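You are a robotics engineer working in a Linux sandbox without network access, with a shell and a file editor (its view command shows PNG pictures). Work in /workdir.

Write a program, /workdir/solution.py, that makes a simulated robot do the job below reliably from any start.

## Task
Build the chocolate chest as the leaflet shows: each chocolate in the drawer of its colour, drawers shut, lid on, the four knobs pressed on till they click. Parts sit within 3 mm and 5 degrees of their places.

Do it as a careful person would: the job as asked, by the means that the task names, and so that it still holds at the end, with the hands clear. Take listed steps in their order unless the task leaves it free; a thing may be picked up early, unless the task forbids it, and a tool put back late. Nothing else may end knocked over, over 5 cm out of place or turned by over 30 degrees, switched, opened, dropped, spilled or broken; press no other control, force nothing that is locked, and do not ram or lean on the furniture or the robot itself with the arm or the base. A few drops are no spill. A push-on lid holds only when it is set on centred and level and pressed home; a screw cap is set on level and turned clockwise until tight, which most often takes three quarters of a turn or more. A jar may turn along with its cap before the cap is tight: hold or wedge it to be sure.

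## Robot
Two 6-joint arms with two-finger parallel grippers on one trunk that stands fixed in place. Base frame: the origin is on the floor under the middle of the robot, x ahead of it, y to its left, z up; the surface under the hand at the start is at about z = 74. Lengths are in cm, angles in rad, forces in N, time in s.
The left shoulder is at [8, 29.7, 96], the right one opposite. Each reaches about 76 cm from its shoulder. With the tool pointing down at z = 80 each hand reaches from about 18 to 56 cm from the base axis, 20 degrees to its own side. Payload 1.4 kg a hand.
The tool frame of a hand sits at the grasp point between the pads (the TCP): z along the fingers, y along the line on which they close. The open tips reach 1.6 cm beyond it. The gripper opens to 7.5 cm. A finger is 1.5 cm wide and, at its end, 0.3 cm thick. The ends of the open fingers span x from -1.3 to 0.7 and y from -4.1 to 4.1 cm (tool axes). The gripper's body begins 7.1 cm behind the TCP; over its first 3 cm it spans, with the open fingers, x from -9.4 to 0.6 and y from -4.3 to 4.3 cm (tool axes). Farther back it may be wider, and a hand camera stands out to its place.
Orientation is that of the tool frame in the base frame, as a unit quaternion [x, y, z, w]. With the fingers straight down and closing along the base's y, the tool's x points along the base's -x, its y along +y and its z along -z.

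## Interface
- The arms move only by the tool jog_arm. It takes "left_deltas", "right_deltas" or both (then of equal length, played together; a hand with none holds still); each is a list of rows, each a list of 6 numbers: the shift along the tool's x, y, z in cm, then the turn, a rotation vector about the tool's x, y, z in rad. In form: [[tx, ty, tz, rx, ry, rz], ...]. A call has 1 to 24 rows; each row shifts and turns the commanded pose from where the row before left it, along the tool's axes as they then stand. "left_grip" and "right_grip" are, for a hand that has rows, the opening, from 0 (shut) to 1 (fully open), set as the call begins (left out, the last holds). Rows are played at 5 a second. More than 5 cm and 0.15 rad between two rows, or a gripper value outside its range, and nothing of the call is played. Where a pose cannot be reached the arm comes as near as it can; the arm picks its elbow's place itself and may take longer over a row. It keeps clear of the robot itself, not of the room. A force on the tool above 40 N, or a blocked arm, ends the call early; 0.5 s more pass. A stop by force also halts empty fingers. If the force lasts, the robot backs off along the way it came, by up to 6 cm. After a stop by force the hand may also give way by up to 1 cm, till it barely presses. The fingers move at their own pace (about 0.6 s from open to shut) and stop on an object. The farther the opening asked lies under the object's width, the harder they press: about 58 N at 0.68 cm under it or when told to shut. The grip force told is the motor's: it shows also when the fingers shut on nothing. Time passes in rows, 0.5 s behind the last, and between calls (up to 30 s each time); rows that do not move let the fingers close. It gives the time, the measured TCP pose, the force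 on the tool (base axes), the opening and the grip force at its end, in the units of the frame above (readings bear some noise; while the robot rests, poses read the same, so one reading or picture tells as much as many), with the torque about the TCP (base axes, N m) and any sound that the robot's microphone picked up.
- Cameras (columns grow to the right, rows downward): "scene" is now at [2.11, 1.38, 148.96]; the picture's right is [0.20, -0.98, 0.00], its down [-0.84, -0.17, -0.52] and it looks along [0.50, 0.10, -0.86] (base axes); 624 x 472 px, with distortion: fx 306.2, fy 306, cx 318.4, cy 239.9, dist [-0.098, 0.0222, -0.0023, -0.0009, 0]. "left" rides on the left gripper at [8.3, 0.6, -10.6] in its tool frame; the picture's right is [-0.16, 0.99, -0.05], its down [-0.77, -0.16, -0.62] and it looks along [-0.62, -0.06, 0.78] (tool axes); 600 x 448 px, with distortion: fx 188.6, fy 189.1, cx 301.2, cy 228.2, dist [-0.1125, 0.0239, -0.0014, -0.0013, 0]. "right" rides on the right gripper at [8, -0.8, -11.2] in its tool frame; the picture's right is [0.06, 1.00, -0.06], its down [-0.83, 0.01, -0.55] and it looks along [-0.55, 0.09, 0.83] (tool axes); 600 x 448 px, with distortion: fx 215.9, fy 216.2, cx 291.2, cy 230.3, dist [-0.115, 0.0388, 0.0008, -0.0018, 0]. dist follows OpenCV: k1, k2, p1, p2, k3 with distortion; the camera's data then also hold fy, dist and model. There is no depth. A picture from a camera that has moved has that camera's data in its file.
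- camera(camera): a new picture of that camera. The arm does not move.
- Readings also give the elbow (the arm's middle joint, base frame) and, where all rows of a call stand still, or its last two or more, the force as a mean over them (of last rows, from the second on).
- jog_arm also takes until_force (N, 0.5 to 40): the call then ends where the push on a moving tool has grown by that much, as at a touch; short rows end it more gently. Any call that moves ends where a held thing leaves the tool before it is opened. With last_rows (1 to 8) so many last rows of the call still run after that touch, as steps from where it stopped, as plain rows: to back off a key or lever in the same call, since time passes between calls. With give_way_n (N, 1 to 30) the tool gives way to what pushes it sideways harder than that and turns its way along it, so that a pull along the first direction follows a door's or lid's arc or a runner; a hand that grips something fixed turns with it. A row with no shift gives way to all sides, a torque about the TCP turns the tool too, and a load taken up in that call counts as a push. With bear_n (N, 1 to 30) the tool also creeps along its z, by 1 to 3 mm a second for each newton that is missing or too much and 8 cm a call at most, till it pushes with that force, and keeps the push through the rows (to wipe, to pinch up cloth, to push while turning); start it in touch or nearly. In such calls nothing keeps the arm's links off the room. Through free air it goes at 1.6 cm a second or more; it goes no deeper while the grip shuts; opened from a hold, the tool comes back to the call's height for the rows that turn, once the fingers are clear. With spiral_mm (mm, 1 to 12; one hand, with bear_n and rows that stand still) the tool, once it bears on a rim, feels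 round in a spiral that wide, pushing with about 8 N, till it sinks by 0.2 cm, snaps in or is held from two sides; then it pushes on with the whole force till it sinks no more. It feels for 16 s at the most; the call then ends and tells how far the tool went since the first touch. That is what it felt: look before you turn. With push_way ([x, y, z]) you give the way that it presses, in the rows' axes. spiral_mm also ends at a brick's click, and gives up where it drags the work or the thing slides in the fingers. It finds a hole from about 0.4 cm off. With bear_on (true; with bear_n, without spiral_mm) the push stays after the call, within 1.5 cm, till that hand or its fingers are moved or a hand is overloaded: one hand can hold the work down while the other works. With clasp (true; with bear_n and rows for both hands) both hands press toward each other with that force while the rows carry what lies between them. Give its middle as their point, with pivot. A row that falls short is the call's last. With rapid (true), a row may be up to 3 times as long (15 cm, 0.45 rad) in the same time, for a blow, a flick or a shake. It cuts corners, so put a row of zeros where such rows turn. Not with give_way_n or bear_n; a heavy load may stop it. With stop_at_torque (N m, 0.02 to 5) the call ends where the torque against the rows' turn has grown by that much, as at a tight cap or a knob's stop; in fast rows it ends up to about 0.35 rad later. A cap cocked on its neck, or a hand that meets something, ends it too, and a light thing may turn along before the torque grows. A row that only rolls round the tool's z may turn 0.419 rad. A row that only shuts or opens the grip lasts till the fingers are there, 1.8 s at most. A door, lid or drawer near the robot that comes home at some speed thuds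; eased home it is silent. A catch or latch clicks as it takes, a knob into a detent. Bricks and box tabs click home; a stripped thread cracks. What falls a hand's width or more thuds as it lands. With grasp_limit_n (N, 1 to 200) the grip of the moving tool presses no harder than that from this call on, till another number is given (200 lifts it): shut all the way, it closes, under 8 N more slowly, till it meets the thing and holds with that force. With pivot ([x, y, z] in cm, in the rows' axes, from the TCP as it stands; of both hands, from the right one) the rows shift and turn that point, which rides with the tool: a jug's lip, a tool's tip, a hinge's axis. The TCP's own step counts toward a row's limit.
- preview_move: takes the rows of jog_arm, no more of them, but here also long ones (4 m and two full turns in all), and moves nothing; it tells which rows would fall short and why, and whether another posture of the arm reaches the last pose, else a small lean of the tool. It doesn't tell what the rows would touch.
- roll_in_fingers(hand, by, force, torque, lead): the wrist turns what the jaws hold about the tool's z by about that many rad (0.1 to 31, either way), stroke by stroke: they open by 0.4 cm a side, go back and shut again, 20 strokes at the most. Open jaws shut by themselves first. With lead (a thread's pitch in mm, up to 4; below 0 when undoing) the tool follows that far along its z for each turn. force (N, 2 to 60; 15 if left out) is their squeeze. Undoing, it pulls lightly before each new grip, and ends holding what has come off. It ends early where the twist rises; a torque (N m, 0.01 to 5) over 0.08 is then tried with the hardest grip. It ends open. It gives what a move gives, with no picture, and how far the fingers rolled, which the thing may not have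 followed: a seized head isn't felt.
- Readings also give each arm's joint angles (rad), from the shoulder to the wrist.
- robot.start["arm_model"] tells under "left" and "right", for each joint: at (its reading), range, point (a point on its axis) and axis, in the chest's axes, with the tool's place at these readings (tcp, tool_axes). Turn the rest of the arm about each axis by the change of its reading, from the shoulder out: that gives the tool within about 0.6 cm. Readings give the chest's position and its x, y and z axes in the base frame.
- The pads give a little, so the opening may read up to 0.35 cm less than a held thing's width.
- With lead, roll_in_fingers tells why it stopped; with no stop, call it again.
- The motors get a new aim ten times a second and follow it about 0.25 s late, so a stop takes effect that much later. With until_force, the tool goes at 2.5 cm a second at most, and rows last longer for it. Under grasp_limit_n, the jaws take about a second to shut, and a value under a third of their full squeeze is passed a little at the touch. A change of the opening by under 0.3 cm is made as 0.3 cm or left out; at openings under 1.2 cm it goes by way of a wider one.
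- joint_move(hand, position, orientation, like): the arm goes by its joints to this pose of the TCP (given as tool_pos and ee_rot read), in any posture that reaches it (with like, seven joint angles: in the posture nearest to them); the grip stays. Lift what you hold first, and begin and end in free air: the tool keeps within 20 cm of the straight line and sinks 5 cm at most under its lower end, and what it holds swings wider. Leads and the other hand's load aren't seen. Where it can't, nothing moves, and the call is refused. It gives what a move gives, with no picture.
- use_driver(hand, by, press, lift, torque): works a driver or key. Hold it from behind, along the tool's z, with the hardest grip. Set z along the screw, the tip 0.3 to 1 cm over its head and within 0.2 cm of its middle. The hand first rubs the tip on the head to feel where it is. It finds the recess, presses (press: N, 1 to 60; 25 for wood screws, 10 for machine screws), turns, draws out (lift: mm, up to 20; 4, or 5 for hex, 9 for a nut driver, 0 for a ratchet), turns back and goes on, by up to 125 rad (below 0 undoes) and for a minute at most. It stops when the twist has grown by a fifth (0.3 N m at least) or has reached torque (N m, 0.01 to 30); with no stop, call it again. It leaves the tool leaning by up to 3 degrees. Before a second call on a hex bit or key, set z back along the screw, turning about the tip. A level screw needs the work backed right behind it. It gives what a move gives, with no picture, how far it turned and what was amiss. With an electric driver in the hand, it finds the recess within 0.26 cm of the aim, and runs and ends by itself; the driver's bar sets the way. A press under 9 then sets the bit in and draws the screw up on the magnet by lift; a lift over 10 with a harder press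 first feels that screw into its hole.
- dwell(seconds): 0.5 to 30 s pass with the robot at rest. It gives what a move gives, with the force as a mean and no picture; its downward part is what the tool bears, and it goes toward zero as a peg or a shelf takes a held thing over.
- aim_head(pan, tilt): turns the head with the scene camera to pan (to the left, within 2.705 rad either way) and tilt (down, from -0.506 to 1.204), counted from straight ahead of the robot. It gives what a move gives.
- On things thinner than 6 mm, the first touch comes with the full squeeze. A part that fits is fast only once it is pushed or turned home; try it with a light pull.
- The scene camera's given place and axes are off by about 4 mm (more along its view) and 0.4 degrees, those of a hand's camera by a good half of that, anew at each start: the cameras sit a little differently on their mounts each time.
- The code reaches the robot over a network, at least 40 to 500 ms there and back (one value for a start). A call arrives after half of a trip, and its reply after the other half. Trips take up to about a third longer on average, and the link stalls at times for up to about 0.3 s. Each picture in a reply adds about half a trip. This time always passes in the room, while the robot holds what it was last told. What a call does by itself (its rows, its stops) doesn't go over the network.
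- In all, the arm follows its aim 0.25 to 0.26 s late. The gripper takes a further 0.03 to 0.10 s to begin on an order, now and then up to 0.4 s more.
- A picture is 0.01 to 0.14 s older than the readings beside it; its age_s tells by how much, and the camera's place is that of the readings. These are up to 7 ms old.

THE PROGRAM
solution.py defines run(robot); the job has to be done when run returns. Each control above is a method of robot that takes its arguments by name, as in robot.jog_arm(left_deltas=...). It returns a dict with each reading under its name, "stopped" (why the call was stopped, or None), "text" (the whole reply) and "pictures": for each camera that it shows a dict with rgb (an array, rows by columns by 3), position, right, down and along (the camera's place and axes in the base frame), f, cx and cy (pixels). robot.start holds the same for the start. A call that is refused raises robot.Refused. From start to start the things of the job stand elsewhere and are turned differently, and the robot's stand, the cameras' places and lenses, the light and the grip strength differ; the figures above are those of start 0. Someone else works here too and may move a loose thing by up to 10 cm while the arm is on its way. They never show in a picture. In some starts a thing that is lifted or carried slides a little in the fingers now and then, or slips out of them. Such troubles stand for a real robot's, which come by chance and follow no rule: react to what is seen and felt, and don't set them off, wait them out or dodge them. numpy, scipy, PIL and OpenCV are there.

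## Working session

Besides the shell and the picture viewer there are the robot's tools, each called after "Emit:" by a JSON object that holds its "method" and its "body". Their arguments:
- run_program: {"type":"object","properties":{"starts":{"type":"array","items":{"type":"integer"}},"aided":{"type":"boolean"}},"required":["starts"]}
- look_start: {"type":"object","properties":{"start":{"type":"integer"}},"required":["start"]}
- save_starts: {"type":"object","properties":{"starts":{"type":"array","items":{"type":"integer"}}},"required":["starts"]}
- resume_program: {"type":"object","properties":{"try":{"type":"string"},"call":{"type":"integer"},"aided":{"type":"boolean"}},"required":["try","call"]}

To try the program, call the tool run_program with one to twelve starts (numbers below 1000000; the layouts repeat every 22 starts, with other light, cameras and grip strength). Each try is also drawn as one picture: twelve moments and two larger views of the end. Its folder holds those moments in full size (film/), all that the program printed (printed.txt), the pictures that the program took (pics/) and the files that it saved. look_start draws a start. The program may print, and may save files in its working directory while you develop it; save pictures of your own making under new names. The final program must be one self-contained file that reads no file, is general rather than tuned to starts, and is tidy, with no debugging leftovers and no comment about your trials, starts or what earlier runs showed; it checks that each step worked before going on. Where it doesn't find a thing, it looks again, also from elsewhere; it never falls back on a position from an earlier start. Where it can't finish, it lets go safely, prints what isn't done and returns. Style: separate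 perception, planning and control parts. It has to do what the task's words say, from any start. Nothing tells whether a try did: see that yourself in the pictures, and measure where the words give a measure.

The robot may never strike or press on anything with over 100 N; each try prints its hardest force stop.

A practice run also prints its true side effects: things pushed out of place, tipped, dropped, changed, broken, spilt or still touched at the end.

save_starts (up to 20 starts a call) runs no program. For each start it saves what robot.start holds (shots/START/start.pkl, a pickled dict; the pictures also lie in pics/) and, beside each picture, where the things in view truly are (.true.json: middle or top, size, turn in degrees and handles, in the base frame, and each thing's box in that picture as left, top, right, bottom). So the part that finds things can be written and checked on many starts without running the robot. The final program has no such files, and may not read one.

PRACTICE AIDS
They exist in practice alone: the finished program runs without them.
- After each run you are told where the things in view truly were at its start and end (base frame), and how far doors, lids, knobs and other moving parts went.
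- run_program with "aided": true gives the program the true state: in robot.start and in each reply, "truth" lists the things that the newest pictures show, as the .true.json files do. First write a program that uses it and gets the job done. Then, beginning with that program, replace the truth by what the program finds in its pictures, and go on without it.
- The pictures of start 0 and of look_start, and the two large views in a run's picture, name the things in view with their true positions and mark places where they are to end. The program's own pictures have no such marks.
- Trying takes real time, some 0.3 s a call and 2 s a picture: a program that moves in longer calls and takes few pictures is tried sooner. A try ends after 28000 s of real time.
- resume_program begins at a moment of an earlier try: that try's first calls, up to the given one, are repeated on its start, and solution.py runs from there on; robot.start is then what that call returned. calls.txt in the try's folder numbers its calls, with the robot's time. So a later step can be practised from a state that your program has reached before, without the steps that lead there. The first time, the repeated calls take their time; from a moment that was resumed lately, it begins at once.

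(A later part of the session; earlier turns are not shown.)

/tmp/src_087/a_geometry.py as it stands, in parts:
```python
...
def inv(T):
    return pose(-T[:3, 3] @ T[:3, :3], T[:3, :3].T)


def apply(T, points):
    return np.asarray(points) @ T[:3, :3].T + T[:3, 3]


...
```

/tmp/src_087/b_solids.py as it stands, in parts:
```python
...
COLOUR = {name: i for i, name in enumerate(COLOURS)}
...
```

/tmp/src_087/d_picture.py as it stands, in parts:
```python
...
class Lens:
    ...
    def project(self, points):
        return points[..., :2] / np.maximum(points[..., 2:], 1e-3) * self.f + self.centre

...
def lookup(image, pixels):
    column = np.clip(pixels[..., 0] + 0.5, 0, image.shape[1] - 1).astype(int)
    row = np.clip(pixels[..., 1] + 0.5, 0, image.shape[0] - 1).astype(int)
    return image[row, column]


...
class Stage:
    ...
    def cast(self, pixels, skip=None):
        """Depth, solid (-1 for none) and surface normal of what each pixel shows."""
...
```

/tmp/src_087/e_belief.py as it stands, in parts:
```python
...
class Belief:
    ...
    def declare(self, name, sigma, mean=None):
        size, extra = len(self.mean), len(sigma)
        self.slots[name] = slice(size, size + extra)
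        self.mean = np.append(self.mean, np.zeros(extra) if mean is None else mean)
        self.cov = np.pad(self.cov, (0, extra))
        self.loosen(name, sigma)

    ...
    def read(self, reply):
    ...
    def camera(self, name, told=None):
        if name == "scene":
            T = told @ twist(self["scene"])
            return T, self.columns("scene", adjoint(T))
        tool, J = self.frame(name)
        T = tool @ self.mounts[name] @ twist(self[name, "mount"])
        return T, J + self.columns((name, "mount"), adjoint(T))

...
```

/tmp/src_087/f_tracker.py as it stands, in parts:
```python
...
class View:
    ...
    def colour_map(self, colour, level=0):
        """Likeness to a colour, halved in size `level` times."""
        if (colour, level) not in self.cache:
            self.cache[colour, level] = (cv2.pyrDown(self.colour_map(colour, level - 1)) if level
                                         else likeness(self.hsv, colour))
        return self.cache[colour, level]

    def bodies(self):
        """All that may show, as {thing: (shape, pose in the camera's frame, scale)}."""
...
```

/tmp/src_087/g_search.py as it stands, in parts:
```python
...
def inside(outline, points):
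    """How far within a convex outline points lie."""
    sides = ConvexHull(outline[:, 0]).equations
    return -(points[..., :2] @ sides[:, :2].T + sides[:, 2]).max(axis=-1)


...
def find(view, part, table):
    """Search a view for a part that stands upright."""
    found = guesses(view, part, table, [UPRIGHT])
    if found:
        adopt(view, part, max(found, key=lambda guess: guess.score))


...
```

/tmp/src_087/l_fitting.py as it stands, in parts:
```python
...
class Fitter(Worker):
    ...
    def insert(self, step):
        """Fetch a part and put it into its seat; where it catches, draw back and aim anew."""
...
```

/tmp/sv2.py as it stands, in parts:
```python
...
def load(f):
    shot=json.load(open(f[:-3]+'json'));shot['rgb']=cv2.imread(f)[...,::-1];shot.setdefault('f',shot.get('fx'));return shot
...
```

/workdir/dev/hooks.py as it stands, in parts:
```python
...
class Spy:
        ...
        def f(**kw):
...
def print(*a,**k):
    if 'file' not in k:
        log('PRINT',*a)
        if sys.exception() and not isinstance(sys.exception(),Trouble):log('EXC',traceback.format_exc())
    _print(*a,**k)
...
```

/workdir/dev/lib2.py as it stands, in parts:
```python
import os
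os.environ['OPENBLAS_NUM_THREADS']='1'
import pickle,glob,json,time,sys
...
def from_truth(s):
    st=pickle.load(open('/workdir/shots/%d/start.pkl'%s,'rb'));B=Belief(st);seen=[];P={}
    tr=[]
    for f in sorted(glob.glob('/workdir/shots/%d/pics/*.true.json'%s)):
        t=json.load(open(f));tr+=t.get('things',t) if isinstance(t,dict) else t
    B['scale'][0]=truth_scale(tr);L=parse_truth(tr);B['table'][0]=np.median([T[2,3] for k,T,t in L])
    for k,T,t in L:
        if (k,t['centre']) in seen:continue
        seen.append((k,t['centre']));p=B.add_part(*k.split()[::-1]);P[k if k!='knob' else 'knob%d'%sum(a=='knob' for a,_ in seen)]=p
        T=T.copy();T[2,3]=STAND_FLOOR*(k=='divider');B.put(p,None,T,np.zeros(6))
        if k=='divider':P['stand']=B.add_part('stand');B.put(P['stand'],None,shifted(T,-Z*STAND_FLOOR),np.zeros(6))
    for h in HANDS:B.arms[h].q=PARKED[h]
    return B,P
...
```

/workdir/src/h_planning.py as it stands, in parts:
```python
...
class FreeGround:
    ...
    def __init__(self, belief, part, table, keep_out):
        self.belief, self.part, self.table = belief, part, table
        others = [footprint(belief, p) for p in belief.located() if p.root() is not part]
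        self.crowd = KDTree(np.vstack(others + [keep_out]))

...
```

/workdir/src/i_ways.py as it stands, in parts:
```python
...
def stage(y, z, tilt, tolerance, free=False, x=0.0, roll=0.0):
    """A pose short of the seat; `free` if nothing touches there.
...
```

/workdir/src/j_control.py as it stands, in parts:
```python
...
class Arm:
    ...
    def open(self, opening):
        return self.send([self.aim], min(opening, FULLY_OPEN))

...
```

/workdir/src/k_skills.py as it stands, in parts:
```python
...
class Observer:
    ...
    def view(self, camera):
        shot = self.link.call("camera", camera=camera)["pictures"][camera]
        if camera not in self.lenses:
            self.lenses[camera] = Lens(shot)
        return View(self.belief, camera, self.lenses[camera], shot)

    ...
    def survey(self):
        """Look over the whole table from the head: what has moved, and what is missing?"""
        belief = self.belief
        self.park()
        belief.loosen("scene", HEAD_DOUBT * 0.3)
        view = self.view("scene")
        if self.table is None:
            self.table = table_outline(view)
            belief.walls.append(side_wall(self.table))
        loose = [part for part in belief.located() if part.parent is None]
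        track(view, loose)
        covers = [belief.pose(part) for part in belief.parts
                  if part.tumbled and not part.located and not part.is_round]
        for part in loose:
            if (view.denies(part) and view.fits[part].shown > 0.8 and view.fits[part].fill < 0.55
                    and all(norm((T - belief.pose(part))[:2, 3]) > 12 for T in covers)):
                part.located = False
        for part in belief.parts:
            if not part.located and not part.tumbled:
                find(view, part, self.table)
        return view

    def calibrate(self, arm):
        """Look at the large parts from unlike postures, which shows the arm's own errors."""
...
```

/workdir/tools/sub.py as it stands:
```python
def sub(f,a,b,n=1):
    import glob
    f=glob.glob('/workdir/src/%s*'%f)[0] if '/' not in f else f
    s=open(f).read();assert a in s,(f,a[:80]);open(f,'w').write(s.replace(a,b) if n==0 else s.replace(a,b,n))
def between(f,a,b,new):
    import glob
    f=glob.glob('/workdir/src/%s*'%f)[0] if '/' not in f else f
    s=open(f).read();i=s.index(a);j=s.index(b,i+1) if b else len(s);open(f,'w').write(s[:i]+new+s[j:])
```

```bash
cd /workdir; grep -v "glide\|look " runs/095_start1060/log.txt | sed -n '8,60p' | cut -c1-220; grep -n "STOP" runs/095_start1060/log.txt | cut -c1-200; grep -h "STEER lid" runs/095_*/log.txt | cut -c1-120
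```

```text
[55 93s] SETDOWN shelf [ 32. -16.] 0 [0. 0. 1.]
[70 120s] PICK knob right round [0.   0.   1.65] 45 0 at [45.8 -3.1  0. ] 0 up [0. 0. 1.]
[80 136s] gap 1.75 of 1.78 56.0
[82 137s] SETDOWN knob [30. 24.] 30 [0. 0. 1.]
[95 161s] PICK carcass left wall [-6.31  1.    7.9 ] 15 0 at [52.4 11.5  0. ] -15 up [0. 0. 1.]
[102 172s] gap 0.26 of 0.33 56.0
[104 174s] SETDOWN carcass [44.  5.] -123 [0. 0. 1.]
[116 190s] PICK divider left faces [0.  2.3 2.7] 42 4 at [64.3 43.6  0.7] 166 up [0. 0. 1.]
[128 210s] gap 0.33 of 0.29 6.7
[133 218s] STOP stopped in row 16 (left hand): the held thing left the tool; the commanded pose is now the measured one
[135 220s] PRINT Setback: the divider has slipped out.
[138 226s] SURVEY missing ['divider'] wall [-0.24 -0.97 -0.   75.53] off []
[138 226s] LOOKAT [64. 44. 77.]
[144 238s] SURVEY missing ['divider'] wall [-0.24 -0.97 -0.   75.53] off []
[144 238s] LOOKAT [64. 44. 75.]
[147 244s] FIND divider False 26s true (39.1, 149.0, 90)
[147 244s] LOOKAT [39. 14. 75.]
[150 274s] FIND divider True 1.77 [40.6 15.3  0.1] -119 up [-1.  0.  0.] -100:2.35 0s true (0.8, 149.0, 90)
[150 274s] LOOKAT [40. 14. 75.]
[153 280s] FIND divider True 1.58 [40.6 15.2  0.1] -119 up [-1.  0.  0.] -100:2.11 0s true (0.8, 149.0, 90)
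[153 280s] PICK divider left edges [-0.95  0.    1.72] -50 0 at [40.6 15.2  0.1] -119 up [-1.  0.  0.]
[156 284s] FIND divider True 1.47 [40.6 15.3  0.1] -119 up [-1.  0.  0.] -100:2.1 0s true (0.8, 149.0, 90)
[158 286s] FIND divider True 1.33 [40.6 15.3  0.1] -119 up [-1.  0.  0.] askew:1.92 -100:1.89 4s true (0.8, 149.0, 90)
[168 302s] gap 3.37 of 3.61 9.8
[169 304s] STOP stopped in row 3 (left hand): the held thing left the tool; the commanded pose is now the measured one
[171 304s] SETDOWN divider [32. 33.] -30 [-1.  0.  0.]
[186 327s] PICK divider right edges [-0.95 -2.    1.72] -50 0 at [32.3 33.   0.1] 1 up [-1.  0.  0.]
[190 338s] FIND divider True 1.91 [32.3 33.   0.1] 1 up [-1.  0.  0.] -100:2.33 0s true (0.4, -117.0, 90)
[192 341s] FIND divider True 1.87 [32.3 33.   0.1] 1 up [-1.  0.  0.] -100:2.29 0s true (0.4, -117.0, 90)
[197 347s] gap 3.63 of 3.61 6.1
[199 349s] SETDOWN divider [ 52. -29.] -30 [-1.  0.  0.]
[207 364s] RELAX right [  5.  62.   9. -44. -38.  11.]
[211 369s] STOP stopped in row 1 (right hand): the force on the tool passed its limit at 40 N (the readings are from after the stop); the commanded pose is now the me
[217 378s] SURVEY missing ['divider'] wall [-0.24 -0.97 -0.   75.53] off []
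[217 378s] LOOKAT [ 53. -29.  75.]
[220 384s] FIND divider False 16s true (1.9, 177.0, 57)
[220 384s] LOOKAT [55. 10. 75.]
[226 414s] FIND divider False 27s true (1.9, 177.0, 57)
[226 414s] LOOKAT [55. 35. 75.]
[229 445s] FIND divider False 25s true (2.0, 177.0, 57)
[229 445s] LOOKAT [35. 42. 75.]
[232 473s] FIND divider False 25s true (1.9, 177.0, 57)
[232 473s] LOOKAT [28. 15. 75.]
[235 503s] FIND divider False 0s true (1.9, 177.0, 57)
[235 503s] LOOKAT [ 35. -18.  75.]
[240 514s] FIND divider False 0s true (2.0, 177.0, 57)
[240 514s] LOOKAT [ 55. -18.  75.]
[243 517s] FIND divider False 17s true (1.9, 177.0, 57)
[243 517s] PRINT Setback: the divider is not to be seen.
[246 540s] SURVEY missing ['divider'] wall [-0.24 -0.97 -0.   75.53] off []
[247 540s] SURVEY missing ['divider'] wall [-0.24 -0.97 -0.   75.53] off []
[247 540s] LOOKAT [ 53. -29.  75.]
[250 547s] FIND divider False 17s true (2.0, 177.0, 57)
74:[133 218s] STOP stopped in row 16 (left hand): the held thing left the tool; the commanded pose is now the measured one
99:[169 304s] STOP stopped in row 3 (left hand): the held thing left the tool; the commanded pose is now the measured one
127:[211 369s] STOP stopped in row 1 (right hand): the force on the tool passed its limit at 40 N (the readings are from after the stop); the commanded pose is now the me
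[707 1037s] STEER lid [0.35 2.15] True [ 0.8 -0.2  0.3] [ 0.7 -0.3  0. ] F [-0. -0. -0.]
[709 1039s] STEER lid [0.35 1.25] True [-1.9  0.7 -1.6] [-2.   0.7 -1.7] F [-1. -1. -0.]
[711 1041s] STEER lid [-0.2   1.22] True [0.9 1.1 2.7] [1.  1.1 2.5] F [ 0. -0.  0.]
[713 1043s] STEER lid [-0.17 -0.25] True [0.6 0.1 2.5] [1.1 0.9 3. ] F [-2. -1.  3.]
[930 1422s] STEER lid [0.35 2.15] True [ 0.5 -0.3 -0.5] [ 0.5 -0.4 -0.4] F [-1. -0. -1.]
[932 1424s] STEER lid [0.35 1.25] True [-1.2  0.3 -0.3] [-1.4 -0.1 -2.4] F [ 1. -0.  0.]
[936 1428s] STEER lid [-0.2   1.22] True [ 2.1  1.7 -1.7] [ 1.9  1.4 -1.4] F [-0. -0.  0.]
[938 1431s] STEER lid [-0.17 -0.25] True [2.4 1.4 3. ] [2.2 1.1 3.6] F [-1. -2.  0.]
[672 1211s] STEER lid [0.35 2.15] True [0.8 0.  0.5] [ 0.6 -0.3  0.6] F [-1. -1. -0.]
[674 1214s] STEER lid [0.35 1.25] True [0.  2.9 1.3] [-0.1  2.8  0.6] F [ 0.  0. -0.]
[676 1216s] STEER lid [-0.2   1.22] True [ 1.3  1.3 -0.5] [1.1 1.  0. ] F [ 1. -2.  1.]
[678 1219s] STEER lid [-0.17 -0.25] True [0.9 1.7 3. ] [0.5 1.  2.7] F [ 2. -0.  2.]
[1028 1834s] STEER lid [0.35 2.15] True [-0.7 -0.6 -0.3] [-0.6 -0.4 -0.1] F [ 1.  0. -1.]
[1032 1839s] STEER lid [0.35 1.25] True [ 0.1 -0.3 -2.6] [ 0.2 -0.1 -1.9] F [0. 0. 0.]
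[1034 1841s] STEER lid [-0.2   1.22] True [ 0.9  1.  -2.9] [ 1.1  1.3 -2.3] F [ 0. -1. -0.]
[1036 1844s] STEER lid [-0.17 -0.25] True [1.1 2.1 3.3] [0.8 1.6 2.8] F [ 1. -2.  0.]
[565 932s] STEER lid [0.35 2.15] True [ 0.  -0.3  0.4] [ 0.1 -0.1  0.1] F [ 0. -0.  0.]
[567 935s] STEER lid [0.35 1.25] True [-0.  -0.3 -1. ] [ 0.1 -0.1 -0.5] F [-0.  0. -0.]
[569 938s] STEER lid [-0.2   1.22] True [1.4 1.6 1. ] [1.2 1.1 0.5] F [ 0. -1. -1.]
[571 941s] STEER lid [-0.17 -0.25] True [1.3 2.3 3.2] [1.2 2.1 2.7] F [ 0. -0.  0.]
[987 1546s] STEER lid [0.35 2.15] True [ 0.4 -0.  -0. ] [0.5 0.1 1. ] F [-1. -1.  0.]
[989 1548s] STEER lid [0.35 1.25] True [-1.3  0.7  1.4] [-1.2  0.8  0.2] F [ 1.  1. -0.]
[991 1550s] STEER lid [-0.2   1.22] True [ 1.1  1.3 -1.2] [ 1.3  1.7 -0.7] F [-2. -2. -0.]
[993 1552s] STEER lid [-0.17 -0.25] True [1.2 0.6 3.2] [1.5 1.2 3.2] F [-1. -1.  2.]
```

```bash
cd /workdir; ls runs/095_start1060/film; python3 -c "
import cv2
im=cv2.imread('runs/095_start1060/film.png');print(im.shape);h=im.shape[0]
cv2.imwrite('/tmp/f.png',cv2.resize(im[int(h*0.58):],None,fx=0.8,fy=0.8))"
```

```text
00_0s.png
01_30s.png
02_69s.png
03_104s.png
04_151s.png
05_214s.png
06_301s.png
07_402s.png
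08_541s.png
09_636s.png
10_703s.png
11_860s.png
(1000, 1280, 3)
```

View /tmp/f.png

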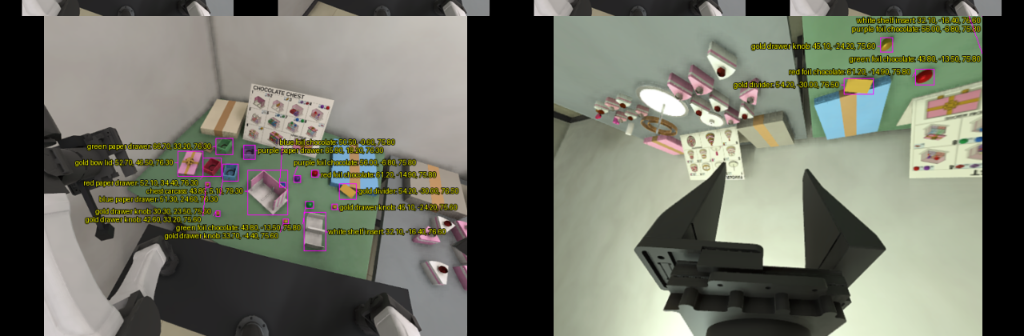

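```bash
cd /workdir; sed -n '/^def table_outline/,/^def sightings/p' src/g_search.py | head -90; sed -n '/^def sightings/,/^def guesses/p' src/g_search.py | head -60; sed -n 1,98p src/h_planning.py; ls shots | tr '\n' ' '
```

```text
def table_outline(view):
    """The corners of the green table top, as far as the view shows it."""
    green = view.colour_map(COLOUR["table"], 1) * view.lens.valid[::2, ::2] > 0.6
    green = cv2.morphologyEx(green.astype("u1"), cv2.MORPH_OPEN, np.ones((3, 3), "u1"))
    brightness = view.hsv[::2, ::2, 2]
    green &= brightness > 0.55 * (brightness * green).sum() / (green.sum() + 1)
    _, labels, stats, _ = cv2.connectedComponentsWithStats(green)
    areas = stats[1:, cv2.CC_STAT_AREA]
    large = np.isin(labels, 1 + np.nonzero(areas > areas.sum() / 20)[0])
    spots = on_level(view, np.argwhere(large)[:, ::-1] * 2, 0)[:, :2]
    spots = np.vstack([spots[norm(spots - WORK_AREA.mean(axis=0), axis=1) < 70], WORK_AREA])
    return cv2.convexHull(spots.astype("f4"))


def side_wall(outline):
    """The plane, facing the robot, of the wall along the table's left edge."""
    edges = (outline - np.roll(outline, 1, axis=0))[:, 0]
    sideways = max((rot_z(yaw)[:, 1] for yaw in np.linspace(-0.45, 0.45, 91)),
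                   key=lambda way: norm(edges, axis=1) @ np.exp(-(unit(edges) @ way[:2] / 0.04) ** 2))
    return np.append(-sideways, (outline @ sideways[:2]).max() - 1.0)


def inside(outline, points):
    """How far within a convex outline points lie."""
    sides = ConvexHull(outline[:, 0]).equations
    return -(points[..., :2] @ sides[:, :2].T + sides[:, 2]).max(axis=-1)


def blobs(view, colour, placed, join=0):
    """Middles and areas of the patches of a colour that no known body accounts for."""
    known = np.zeros(view.image.shape[:2], "u1")
    for shape, T, scale in placed:
        for piece in shape.solids:
            if piece.colour == colour or piece.colour >= COLOUR["wood"]:
                corners = apply(T, piece.corners * scale)
                if (corners[:, 2] > NEAR).sum() > 2:
                    pixels = view.lens.project(corners[corners[:, 2] > NEAR])
                    cv2.fillConvexPoly(known, cv2.convexHull(pixels.round().astype("i4")), 1)
    mask = (view.colour_map(colour) > 0.5) & view.lens.valid
    mask = (mask & (cv2.dilate(known, np.ones((3, 3), "u1")) == 0)).astype("u1")
    mask = cv2.morphologyEx(mask, cv2.MORPH_CLOSE if join > 0 else cv2.MORPH_OPEN,
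                            np.ones((abs(join) + 1,) * 2, "u1"))
    _, _, stats, middles = cv2.connectedComponentsWithStats(mask)
    return middles[1:], stats[1:, cv2.CC_STAT_AREA]


def match_shapes(view, shape, colour, others, poses, middle):
    """Slide the shape at each pose over the picture; gives overlaps and poses."""
    lens, back, scale = view.lens, inv(view.camera()[0]), view.belief.scale
    centre, depth = lens.project(apply(back, middle)), apply(back, middle)[2]
    corners = np.vstack([apply(back @ T, shape.boxes.reshape(-1, 3) * scale) for T in poses])
    if corners[:, 2].min() < NEAR:
        return []
    step = max(abs(lens.project(corners) - centre).max() / 13, 0.4)
    level = int(np.clip(math.log2(step) + 0.3, 0, 4))
    window, patch = (centre + np.mgrid[-n:n + 1, -n:n + 1].T * step for n in (27, 17))
    near = [b for b in others if may_hide((shape, back @ poses[0], 2 * scale), b)]
    stage = view.stage(near or others[:1])
    distance, shown = (a.reshape(55, 55) for a in stage.cast(window.reshape(-1, 2))[:2])
    open_view = ((distance > depth) & lookup(lens.valid, window)).astype("f4")
    bare = open_view * (shown < 0)
    mat = bare * sample(view.colour_map(COLOUR["table"], level), window / 2 ** level)
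    charts, found = {}, []

    def overlap(chart, mask):
        return cv2.matchTemplate(chart, mask.astype("f4"), cv2.TM_CCORR)

    for T in poses:
        model = view.stage([(shape, back @ T, scale)])
        colours = model.colours[model.cast(patch.reshape(-1, 2))[1]].reshape(35, 35)
        weights = np.where(colours == COLOUR["table"], 0, TELLING[colours])
        hits = 0
        for c in {colour, *np.unique(colours[weights > 0])}:
            if c not in charts:
                charts[c] = (sample(view.colour_map(c, level), window / 2 ** level) * open_view
                             * (stage.colours[shown] != c))
            hits = hits + overlap(charts[c], weights * (colours == c))
        body = (colours != COLOUR["table"]).astype("u1")
        rim = (cv2.dilate(body, np.ones((9, 9), "u1")) - body) * TELLING[colour]
        score = hits / (overlap(0.3 + 0.7 * open_view, weights) + overlap(charts[colour], rim) + 1)
        score *= overlap(mat, rim) >= 0.25 * overlap(bare, rim) - 4
        _, best, _, place = cv2.minMaxLoc(score)
        spot = on_level(view, centre + (np.array(place) - 10) * step, middle[2] - view.belief.table)
        found.append((best, shifted(T, spot - middle)))
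    return found


def sightings(view, part, shape, others, table):
def sightings(view, part, shape, others, table):
    """Pixels where a patch of the part's colour and of a likely size lies over the table."""
    corners = shape.boxes[shape.colours == part.colour].reshape(-1, 3)
    size = np.prod(np.ptp(corners, axis=0).clip(1.5) * view.belief.scale) ** (1 / 3)
    join = {"carcass": 6, "lid": 6, "shelf": -3}.get(part.kind, 0)
    for pixel, area in zip(*blobs(view, part.colour, others, join)):
        spot = on_level(view, pixel, shape.middle[2])
        share = area / (size * view.lens.f / apply(inv(view.camera()[0]), spot)[2]) ** 2
        if area >= 6 and 0.1 < share < 6 and inside(table, spot) > -1:
            yield pixel


def headings(part, R):
    """The turn R at all yaws in which the part looks different."""
    level = abs(R[2, 2]) > 0.99
    count = 24 if not level or part.kind == "carcass" else 1 if part.is_round else 12
    return [rot_z(k * math.pi / 12) @ R for k in range(count)]


def levels_under(view, pixel, others):
    """Heights of what a thing that is seen at a pixel may lie on: the table, or other parts."""
    pixels, camera = pixel + np.mgrid[-6:7:6, -6:7:6].reshape(2, -1).T, view.camera()[0]
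    depth, shown, normals = view.stage(others).cast(pixels)
    heights = apply(camera, view.lens.rays(pixels) * depth[:, None])[:, 2] - view.belief.table
    return {0.0, *heights[(shown >= 0) & (normals @ camera[2, :3] > 0.99) & (heights < 12)].round(1)}


def sign_of_foot(view, part, T):
    """From -1 to 1: whether a round part at T (in the camera's frame) shows its foot, if it should.

    A knob has its dark socket there, and a chocolate is evenly lit.
    """
    angles = np.arange(12) * math.pi / 6
    rings = np.c_[np.cos(angles), np.sin(angles), 0 * angles] * np.c_[[0.1, 0.35, 0.62, 0.8]][..., None]
    pixels = view.lens.project(apply(T, rings * part.shape.high[0] * view.belief.scale))
    light = np.log(sample(view.hsv, pixels)[..., 2] + 10)
    if part.kind == "knob":
        sign = ramp(np.median(light[2]) - light[0].min(), 0.1, 0.4)
    else:
        sign = ramp(light.std(), 0.12, 0.04)
    return (2 * sign - 1) * ramp(unit(T[:3, 3]) @ T[:3, 2], 0.3, 0.6)


Guess = namedtuple("Guess", "score merit pose askew")
FOOT_WEIGHT = {"knob": 0.3, "chocolate": 0.12}


def weigh(view, part, shape, others, T, overlap, askew):
    """Fit a shape from the pose T on. Unless askew, it keeps its height and its side up."""
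    belief, back = view.belief, inv(view.camera()[0])
    doubt = [0.9, 0.9, 0.9, 0.18, 0.18, 0.18] if askew else [0.6, 0.6, 0.3, 0.01, 0.01, 0.12]
    loose = np.vstack([adjoint(back @ pose(apply(T, shape.middle))) * doubt, np.zeros(6)])
    spread = loose @ loose.T + np.diag([0] * 6 + [belief.cov[0, 0]])
    fit = Fit(view, (shape, back @ T, belief.scale), others, spread)
    found = inv(back) @ fit.placed()[1]
    if not askew:
        pixel = view.lens.project(apply(back, found[:3, 3]))
        found = pose(on_level(view, pixel, T[2, 3] - belief.table),
                     rot_z(yaw_of(found @ inv(T))) @ T[:3, :3])
    hint = FOOT_WEIGHT[part.kind] * sign_of_foot(view, part, fit.placed()[1]) if part.is_round else 0


# =============================================================================
# Planning 1: room for the arms
# =============================================================================

PARKED = {hand: np.array([0.65 * side, -0.75, 0.15, -0.2, 0, 0]) for hand, side in zip(HANDS, (1, -1))}
FULLY_OPEN = 7.5
JOINT_LEVERS = np.array([45, 35, 30, 20, 15, 8])


class Room:
    """What one arm has to keep clear of. `moved` gives other poses for parts, or None for gone."""

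    def __init__(self, belief, hand, moved=None, with_other_arm=True):
        self.belief, self.hand = belief, hand
        poses = {part: belief.pose(part) for part in belief.located()}
        for part, T in (moved or {}).items():
            for kin in belief.family(part):
                poses[kin] = None if T is None else T @ inv(belief.pose(part)) @ belief.pose(kin)
        self.bodies = [(part.shape, T, belief.scale) for part, T in poses.items() if T is not None]
        self.bodies += [MOUNTING_BOARD] + belief.robot_bodies(other(hand)) * with_other_arm
        self.middles = np.array([apply(T, shape.middle * k) for shape, T, k in self.bodies])
        self.radii = np.array([shape.radius * k for shape, _, k in self.bodies])
        self.bounds = np.array([[0, 0, 1, -belief.table], *belief.walls])

    def around(self, body, limit, table=True):
        shape, T, scale = body
        if table:
            planes = self.bounds @ T
            limit = min(limit, (shape.skin @ planes[:, :3].T * scale + planes[:, 3]).min())
        apart = norm(self.middles - apply(T, shape.middle * scale), axis=1) - self.radii
        for index in np.nonzero(apart < shape.radius * scale + limit)[0]:
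            limit = gap_between(body, self.bodies[index], limit)
        return limit

    def clearance(self, q, gap, load=(), limit=1.5):
        """Room round the arm at motor angles q; camera and links need more than the fingers."""
        bodies = self.belief.robot_bodies(self.hand, q, gap)
        carried = [((shape, bodies[0][1] @ local, self.belief.scale), 0) for shape, local in load]
        for body, extra in [*zip(bodies[:2] + bodies[-2:], (0, 0.2, 0, 0.5)), *carried]:
            limit = self.around(body, limit + extra) - extra
            if limit < 0:
                break
        return limit

    def raised(self, q, height):
        """A posture with the tool higher up, leaning ahead if the arm is too short otherwise."""
        T = forward(self.hand, q)
        for lean in (0, 0.15, 0.3, 0.5):
            R = rot_exp(-lean * rot_z(q[0])[:, 1]) @ T[:3, :3]
            higher = inverse(self.hand, pose(T[:3, 3] + Z * height, R), 0.02)
            if higher is not None and higher[2] > -1.1:
                return higher
        return q - np.eye(6)[1] * height / 40

    def route(self, start, goal, gaps, load=()):
        """Postures to pass through by straight moves of the joints, with the jaws at any of `gaps`."""
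        def clearance(q):
            return min(self.clearance(q, gap, load) for gap in gaps)

        ends = [clearance(q) for q in (start, goal)]
        tools = [forward(self.hand, q) for q in (start, goal)]
        best, best_excess = None, -np.inf
        for level in (None, 8, 12, 16, 21, 27):
            way = [start, goal]
            if level:
                way[1:1] = [self.raised(q, max(self.belief.table + level - T[2, 3], 0))
                            for q, T in zip(way, tools)]
            excess = np.inf
            for q in waypoints(way):
                place = forward(self.hand, q)[:3, 3]
                needed = min(1.4, *(end - 0.15 + 0.12 * norm(place - T[:3, 3])
                                    for end, T in zip(ends, tools)))
                excess = min(excess, clearance(q) - needed)
                if excess < best_excess:
                    break
            if excess >= 0:
                return way[1:]
            if excess > best_excess:
                best, best_excess = way[1:], excess
        return best


def waypoints(way):
    """Postures along a way, closer together near its corners."""
    for a, b in zip(way, way[1:]):
        for angle in np.linspace(0, math.pi, int(abs(b - a) @ JOINT_LEVERS / 1.8) + 3)[1:]:
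            yield a + (b - a) * (1 - math.cos(angle)) / 2


def posture_cost(q):
    """Grows toward the joints' limits, a stretched elbow and a wrist bent far aside."""
    return (max(0, 0.3 - joint_room(q)) * 6 + max(0, -0.3 - q[2]) ** 2 * 4
            + max(0, abs(q[4]) - 0.7) * 3 + 0.1 * abs(q[5]))


def posture(belief, hand, T, margin=0.05):
0 1 10 1000 1001 1002 1003 1004 1005 1006 1007 1008 1009 1010 1011 1012 1013 1014 1015 1016 1017 108 11 114 12 121 13 130 136 14 143 15 152 16 165 17 174 18 187 19 196 2 20 209 21 218 22 23 231 24 240 25 26 3 300 301 302 303 304 305 306 307 33 4 404 417 42 44 45 46 47 48 49 5 50 51 52 53 54 55 6 61 62 64 7 70 73 76 77 8 86 9 92 95 98 99 
```

```bash
cd /workdir; cat src/d_picture.py | sed -n 1,140p; sed -n '/^class View/,/^def /p' src/f_tracker.py; grep -n "WORK_AREA =" src/*.py; sed -n '/^def on_level/,/^def table_outline/p' src/g_search.py; ls runs/095_start1060/pics | head -12; cat runs/095_start1060/pics/010_scene.json | head -c 700
```

```text
# =============================================================================
# Perception 1: pictures, colours and edges
# =============================================================================

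BORDER = 30
NEAR = 1.0
TABLE_HEIGHT = 74.0
TABLE_TINT = np.array([-0.2, -0.15])
TABLE_LIGHT = 100
WORK_AREA = np.mgrid[28:60:1.5, -20:42:1.5].reshape(2, -1).T


def camera_pose(shot):
    u, _, v = np.linalg.svd(np.c_[shot["right"], shot["down"], shot["along"]])
    return pose(shot["position"], u @ v)


class Lens:
    """A camera's pictures as an ideal pinhole would take them."""

    def __init__(self, shot):
        height, width = shot["rgb"].shape[:2]
        self.f = shot["f"]
        self.centre = np.array([shot["cx"], shot["cy"]]) + BORDER
        self.size = (width + 2 * BORDER, height + 2 * BORDER)
        real = np.array([[self.f, 0, shot["cx"]], [0, shot.get("fy", self.f), shot["cy"]], [0, 0, 1]])
        ideal = np.array([[self.f, 0, self.centre[0]], [0, self.f, self.centre[1]], [0, 0, 1]])
        self.maps = cv2.initUndistortRectifyMap(real, np.array(shot.get("dist", [0.0] * 5)), None,
                                                ideal, self.size, cv2.CV_32FC1)
        columns, rows = (chart[3:-3, 3:-3] for chart in self.maps)
        self.valid = np.pad((columns > 3) & (columns < width - 4) & (rows > 3) & (rows < height - 4), 3)
        self.gain = np.ones(3, np.float32)
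        self.balance(shot)

    def balance(self, shot):
        """Take out the colour cast and make up for dim light, by the green of the table."""
        spots = np.c_[WORK_AREA, np.full(len(WORK_AREA), TABLE_HEIGHT)]
        points = apply(inv(camera_pose(shot)), spots)
        flat = cv2.remap(np.asarray(shot["rgb"], np.float32), *self.maps, cv2.INTER_LINEAR)
        pixels = lookup(cv2.blur(flat, (5, 5)), self.project(points[self.sees(points)])) + 1
        darkest = min(50, 0.55 * np.percentile(flat[..., 1][self.valid], 75))
        pixels = pixels[(pixels[:, 1] > darkest) & (pixels[:, 1] < 245)]
        if len(pixels) < 30:
            return
        tint = np.log(pixels[:, ::2] / pixels[:, 1:2])
        alike = norm(tint[:, None] - tint, axis=2) < 0.06
        common = alike.sum(axis=1) > 0.4 * alike.sum(axis=1).max()
        green = tint[common][tint[common].sum(axis=1).argmin()]
        for _ in range(4):
            table = norm(tint - green, axis=1) < 0.1
            green = np.median(tint[table], axis=0)
        red, blue = np.exp(TABLE_TINT - green)
        self.gain = np.float32([red, 1, blue]) * max(1, TABLE_LIGHT / np.median(pixels[table, 1]))

    def develop(self, rgb):
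        flat = cv2.remap(np.asarray(rgb, np.float32), *self.maps, cv2.INTER_LINEAR,
                         borderMode=cv2.BORDER_REPLICATE)
        glare = ramp(flat.min(axis=2, keepdims=True), 225, 250)
        gain = self.gain + (self.gain[1] - self.gain) * glare
        return (flat + np.maximum(flat - 235, 0) * 1.5) * gain

    def project(self, points):
        return points[..., :2] / np.maximum(points[..., 2:], 1e-3) * self.f + self.centre

    def rays(self, pixels):
        flat = (np.asarray(pixels, float) - self.centre) / self.f
        return np.concatenate([flat, np.ones_like(flat[..., :1])], axis=-1)

    def sees(self, points):
        return (points[..., 2] > NEAR) & lookup(self.valid, self.project(points))


def lookup(image, pixels):
    column = np.clip(pixels[..., 0] + 0.5, 0, image.shape[1] - 1).astype(int)
    row = np.clip(pixels[..., 1] + 0.5, 0, image.shape[0] - 1).astype(int)
    return image[row, column]


def sample(image, pixels):
    return cv2.remap(image, pixels.astype(np.float32), None, cv2.INTER_LINEAR,
                     borderMode=cv2.BORDER_REPLICATE)


def ramp(x, zero, one):
    return np.clip((x - zero) / (one - zero), 0, 1)


# Hue and its half-width in degrees, then where the saturation fades in and out.
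PALETTE = {
    "table": (133, 24, 0.08, 0.135, 0.24, 0.31),
    "white": (0, 400, -1.0, 0.0, 0.13, 0.22),
    "pink": (335, 26, 0.11, 0.19, 0.45, 0.53),
    "gold": (45, 18, 0.30, 0.44, 2.0, 3.0),
    "red": (356, 14, 0.42, 0.52, 2.0, 3.0),
    "green": (133, 22, 0.23, 0.31, 2.0, 3.0),
    "blue": (206, 18, 0.22, 0.33, 2.0, 3.0),
    "purple": (268, 22, 0.14, 0.24, 2.0, 3.0),
    "wood": (37, 30, 0.08, 0.14, 0.38, 0.48),
    "black": (0, 400, -1.0, 0.0, 0.32, 0.5),
    "unknown": (0, 400, -1.0, 0.0, 2.0, 3.0),
}
PALETTE_ROWS = np.array([PALETTE[name] for name in COLOURS], np.float32)


def to_hsv(rgb):
    return cv2.cvtColor(np.asarray(rgb, np.float32), cv2.COLOR_RGB2HSV)


def likeness(hsv, colour):
    """How well pixels fit a colour (an index, or an array of them), from 0 to 1."""
    hue, width, s0, s1, s2, s3 = np.moveaxis(PALETTE_ROWS[colour], -1, 0)
    h, s, v = np.moveaxis(hsv, -1, 0)
    off = 180 - abs(abs(h - hue) - 180)
    s = s * (1 + (colour == COLOUR["white"]) * 0.55 * ramp(abs(h - 133), 80, 20))
    fit = ramp(off, width + 12, width) * ramp(s, s0, s1) * ramp(s, s3, s2)
    dark = colour == COLOUR["black"]
    floor = np.where(colour == COLOUR["white"], np.float32(35), np.float32(8))
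    return (fit * np.where(dark, ramp(v, 110, 75), ramp(v, floor, floor * 1.6))).astype("f4")


def vividness(hsv):
    """Saturation that fades in the dark. Foil has more of it than paper of the same hue."""
    return hsv[..., 1] * hsv[..., 2] / (hsv[..., 2] + 12)


class Stage:
    """Bodies in a camera's frame. `placed` lists (shape, pose, scale); `mat` is the table top."""

    def __init__(self, lens, placed, mat):
        self.lens, self.placed = lens, placed
        self.up, self.level = mat[:3, 2], mat[:3, 2] @ mat[:3, 3]
        self.planes = np.vstack([moved_planes(s.planes, T, k) for s, T, k in placed]).astype("f4")
        self.colours = np.concatenate([s.colours for s, _, _ in placed] + [[COLOUR["table"]]])
        counts = [len(s.solids) for s, _, _ in placed]
        self.first = np.cumsum([0] + counts)
        self.body = np.append(np.repeat(np.arange(len(placed)), counts), -1)
        corners = np.vstack([apply(T, s.boxes * k) for s, T, k in placed])
        pixels = lens.project(corners)
class View:
    """One picture, taken while the robot stood as the belief has it."""

    def __init__(self, belief, name, lens, shot):
        self.belief, self.name, self.lens = belief, name, lens
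        self.told, self.image = camera_pose(shot), lens.develop(shot["rgb"])
        self.hsv = to_hsv(cv2.GaussianBlur(self.image, (0, 0), 0.7))
        self.cache, self.fits, self.focus = {}, {}, ()

    def camera(self):
        return self.belief.camera(self.name, self.told)

    def colour_map(self, colour, level=0):
        """Likeness to a colour, halved in size `level` times."""
        if (colour, level) not in self.cache:
            self.cache[colour, level] = (cv2.pyrDown(self.colour_map(colour, level - 1)) if level
                                         else likeness(self.hsv, colour))
        return self.cache[colour, level]

    def bodies(self):
        """All that may show, as {thing: (shape, pose in the camera's frame, scale)}."""
        belief, back = self.belief, inv(self.camera()[0])
        placed = {part: (part.shape, back @ belief.pose(part), belief.scale)
                  for part in belief.located()}
        placed["board", 0] = MOUNTING_BOARD[0], back, 1
        for hand in HANDS:
            for i, (shape, T, _) in enumerate(belief.robot_bodies(hand)):
                if i == 0 or hand != self.name:
                    placed[(hand, i) if i else hand] = (shape, back @ T, 1)
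        return placed

    def stage(self, placed):
        return Stage(self.lens, placed, inv(self.camera()[0]) @ pose(Z * (self.belief.table + MAT)))

    def confirms(self, part):
        return part in self.fits and self.fits[part].good

    def denies(self, part):
        return part in self.fits and not self.fits[part].good and self.fits[part].shown > 0.35

    def tells_of(self, part):
        return self.confirms(part) or self.denies(part)


def may_hide(body, other_body):
src/d_picture.py:12:WORK_AREA = np.mgrid[28:60:1.5, -20:42:1.5].reshape(2, -1).T
def on_level(view, pixels, height):
    """Where the pixels' rays meet the level `height` above the table."""
    camera = view.camera()[0]
    rays = view.lens.rays(pixels) @ camera[:3, :3].T
    drop = view.belief.table + height - camera[2, 3]
    return camera[:3, 3] + rays * drop / np.minimum(rays[..., 2:], -1e-3)


def table_outline(view):
000_left.json
000_left.png
000_right.json
000_right.png
000_scene.json
000_scene.png
007_scene.json
007_scene.png
009_scene.json
009_scene.png
013_left.json
013_left.pngcat: runs/095_start1060/pics/010_scene.json: No such file or directory
```

```bash
cd /workdir; grep -n "walls" src/*.py; python3 - <<'E'
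exec(open('tools/sub.py').read())
sub('g_','''def blobs(view''','''def clutter(view, table):
    """Points of the table that are taken up by things that do not belong to the job."""
    spots = np.mgrid[20:75:1.5, -45:70:1.5, 0:1].T[0] + Z * view.belief.table
    pixels = view.lens.project(apply(inv(view.camera()[0]), spots))
    shown = view.stage(list(view.bodies().values())).cast(pixels.reshape(-1, 2))[1]
    taken = ((shown < 0).reshape(spots.shape[:2]) & (inside(table, spots) > 0)
             & (lookup(view.colour_map(COLOUR["table"]), pixels) < 0.2))
    return spots[cv2.morphologyEx(taken.astype("u1"), cv2.MORPH_OPEN, np.ones((3, 3), "u1")) > 0, :2]


def blobs(view''')
sub('h_','self.crowd = KDTree(np.vstack(others + [keep_out]))','self.crowd = KDTree(np.vstack(others + [belief.clutter, keep_out]))')
sub('k_','''                find(view, part, self.table)
        return view
''','''                find(view, part, self.table)
        belief.clutter = clutter(view, self.table)
        return view
''')
E
sed -n '/^class Belief/,/def add_part/p' src/e_belief.py
```

```text
src/e_belief.py:49:        self.parts, self.walls, self.arms, self.mounts = [], [], {}, {}
src/h_planning.py:25:        self.bounds = np.array([[0, 0, 1, -belief.table], *belief.walls])
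src/k_skills.py:72:            belief.walls.append(side_wall(self.table))
class Belief:
    def __init__(self, start):
        self.mean, self.cov, self.slots = np.zeros(0), np.zeros((0, 0)), {}
        self.parts, self.walls, self.arms, self.mounts = [], [], {}, {}
        self.declare("scale", [0.05], [0.98])
        self.declare("table", [0.8], [TABLE_HEIGHT])
        self.declare("scene", HEAD_DOUBT)
        for hand in HANDS:
            self.declare((hand, "offset"), [0.015] * 3 + [0.05] * 3)
            self.declare((hand, "play"), [0.001] * 6, [-JOINT_PLAY] + [-0.0007] * 5)
            self.declare((hand, "sag"), [0.0015] * 3 + [0.003] * 3)
            self.declare((hand, "drift"), JOINT_DRIFT)
            self.declare((hand, "base"), [1.2] * 3 + [0.006, 0.012, 0], [0, 0, 0, 0, -0.01, 0])
            self.declare((hand, "mount"), [0.18, 0.18, 0.28] + [0.004] * 3)
        self.read(start)
        for hand in HANDS:
            told = forward(hand, self.arms[hand].q)
            self.mounts[hand] = inv(told) @ camera_pose(start["pictures"][hand])
            T, J = self.frame(hand)
            self.update((adjoint(pose(-T[:3, 3])) @ J)[:3], np.eye(3) / 0.7 ** 2,
                        (told[:3, 3] - T[:3, 3]) / 0.7 ** 2)

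    def declare(self, name, sigma, mean=None):
        size, extra = len(self.mean), len(sigma)
        self.slots[name] = slice(size, size + extra)
        self.mean = np.append(self.mean, np.zeros(extra) if mean is None else mean)
        self.cov = np.pad(self.cov, (0, extra))
        self.loosen(name, sigma)

    def __getitem__(self, name):
        return self.mean[self.slots[name]]

    @property
    def scale(self):
        return self["scale"][0]

    @property
    def table(self):
        return self["table"][0]

    def scaled(self, T):
        return pose(T[:3, 3] * self.scale, T[:3, :3])

    def loosen(self, name, sigma, keep=1.0):
        slot = self.slots[name]
        self.cov[slot] *= keep
        self.cov[:, slot] *= keep
        self.cov[slot, slot] += np.diag(np.square(sigma))

    def update(self, J, information, pull):
        """Take in a measurement of J @ change, given as information matrix and vector."""
        cross = self.cov @ J.T
        gain = cross @ np.linalg.inv(np.eye(len(J)) + information @ J @ cross)
        self.mean += gain @ pull
        self.cov -= gain @ information @ cross.T
        self.cov = (self.cov + self.cov.T) / 2
        for part in self.parts:
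            part.local = nudged(part.local, self[part])
            self[part][:] = 0

    # The robot

    def read(self, reply):
        for hand in HANDS:
            q = read_joints(hand, reply)
            last = self.arms.get(hand, SimpleNamespace(q=q, play=np.zeros(6)))
            self.arms[hand] = SimpleNamespace(
                q=q, gap=reply[hand + "_finger_gap"], squeeze=reply[hand + "_grasp_force"],
                play=np.clip(last.play + (q - last.q) / JOINT_PLAY, -1, 1))
            travel = abs(q - last.q).max()
            keep = math.exp(-travel / 0.2 - 0.08 * (travel > 0.002))
            self[hand, "drift"][:] *= keep
            self.loosen((hand, "drift"), JOINT_DRIFT * math.sqrt(1 - keep ** 2), keep)

    @staticmethod
    def joint_terms(hand, q, play):
        load = gravity_torques(hand, q)
        sag = np.concatenate([load[:3] - [0, 7, 6], np.tanh(load[3:] / 0.1)])
        return {"offset": 1, "drift": 1, "play": play, "sag": sag}

    def joint_error(self, hand, q, play=0):
        return sum(self[hand, name] * k for name, k in self.joint_terms(hand, q, play).items())

    def base_error(self, hand):
        return nudged(pose(ARM_BASE[hand]), self[hand, "base"]) @ pose(-ARM_BASE[hand])

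    def tool_at(self, hand, q):
        """Where the tool truly is when the motors stand at q, leaving out the small errors."""
        return self.base_error(hand) @ forward(hand, q + self[hand, "offset"])

    def motors_for(self, hand, T, margin=0.0):
        """The reverse of tool_at; None if the pose is out of reach."""
        q = inverse(hand, inv(self.base_error(hand)) @ T, -0.2)
        if q is None:
            return None
        q = q - self[hand, "offset"]
        return q if joint_room(q) > margin else None

    def columns(self, name, block):
        J = np.zeros((len(block), len(self.mean)))
        J[:, self.slots[name]] = block
        return J

    def frame(self, thing):
        """The pose of the table, a hand or a part, and how it moves with the state."""
        if thing is None:
            return pose(Z * self.table), self.columns("table", np.eye(6)[:, 2:3])
        if isinstance(thing, Part):
            carrier, J = self.frame(thing.parent)
            T = carrier @ thing.local
            return T, J + self.columns(thing, adjoint(pose(T[:3, 3], carrier[:3, :3])))
        arm = self.arms[thing]
        terms = self.joint_terms(thing, arm.q, arm.play)
        T, points, axes = chain(thing, arm.q + sum(self[thing, n] * k for n, k in terms.items()))
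        screws = np.vstack([np.cross(points, axes).T, axes.T])
        J = sum(self.columns((thing, name), screws * k) for name, k in terms.items())
        return (self.base_error(thing) @ T,
                J + self.columns((thing, "base"), adjoint(pose(ARM_BASE[thing]))))

    def pose(self, thing):
        return self.frame(thing)[0]

    def camera(self, name, told=None):
        if name == "scene":
            T = told @ twist(self["scene"])
            return T, self.columns("scene", adjoint(T))
        tool, J = self.frame(name)
        T = tool @ self.mounts[name] @ twist(self[name, "mount"])
        return T, J + self.columns((name, "mount"), adjoint(T))

    def robot_bodies(self, hand, q=None, gap=None):
        """Gripper, camera and links as (shape, pose, scale), as they are or at motor angles q."""
        arm = self.arms[hand]
        tool = self.pose(hand) if q is None else self.tool_at(hand, q)
        links = link_poses(hand, (arm.q if q is None else q) + self[hand, "offset"])
        return [(gripper_shape(round(max(arm.gap if gap is None else gap, 0) * 50) / 50), tool, 1),
                (CAMERA_SHAPE, tool @ self.mounts[hand], 1)] + [
                    (shape, self.base_error(hand) @ T, 1) for shape, T in links]

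    # The parts

    def add_part(self, kind, flavour=None):
```

```bash
cd /workdir; python3 - <<'E'
exec(open('tools/sub.py').read())
sub('e_','''        self.declare("scale", [0.05], [0.98])''','''        self.clutter = np.zeros((0, 2))
        self.declare("scale", [0.05], [0.98])''')
E
cat src/*.py > /tmp/sol.py; cat > /tmp/cl.py <<'E'
import os;os.environ["OPENBLAS_NUM_THREADS"]="1"
import sys,pickle
sys.path.insert(0,'/tmp')
from sol import *
class R:
    class Refused(Exception):pass
    def __init__(s,st):s.start=st
    def __getattr__(s,k):return lambda **kw:s.start
for n in map(int,sys.argv[1:]):
    st=pickle.load(open('/workdir/shots/%d/start.pkl'%n,'rb'))
    o=Observer(R(st));o.park=lambda *a:None
    v=o.survey();B=o.belief
    im=np.clip(v.image,0,255).astype('u1')[...,::-1].copy();back=inv(v.camera()[0])
    def px(p):return tuple(v.lens.project(apply(back,np.append(p,B.table))).round().astype(int).tolist())
    for p in B.clutter:cv2.circle(im,px(p),1,(0,0,255) if p[0]<65 else (0,255,255),-1)
    cv2.putText(im,str(n),(130,140),0,0.8,(0,0,0),2)
    cv2.imwrite('/tmp/cl_%02d.png'%n,im[110:370,120:600]);print(n,len(B.clutter),B.clutter[:,0].min() if len(B.clutter) else None,end='; ')
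E
(python3 /tmp/cl.py $(seq 0 10) & python3 /tmp/cl.py $(seq 11 21); wait); python3 -c "
import cv2,numpy as np
I=[cv2.resize(cv2.imread('/tmp/cl_%02d.png'%n),None,fx=0.66,fy=0.66,interpolation=cv2.INTER_AREA) for n in range(22)];I+=[I[0]*0]*2
cv2.imwrite('/tmp/ov.png',np.vstack([np.hstack(I[k:k+4]) for k in range(0,24,4)]))"
```

```text
0 0 None; 1 18 72.5; 2 96 69.5; 3 0 None; 4 174 45.5; 5 0 None; 6 54 47.0; 7 0 None; 8 44 66.5; 9 0 None; 10 47 65.0; 11 0 None; 12 28 72.5; 13 0 None; 14 114 66.5; 15 36 68.0; 16 0 None; 17 0 None; 18 0 None; 19 23 71.0; 20 300 59.0; 21 0 None; 
```

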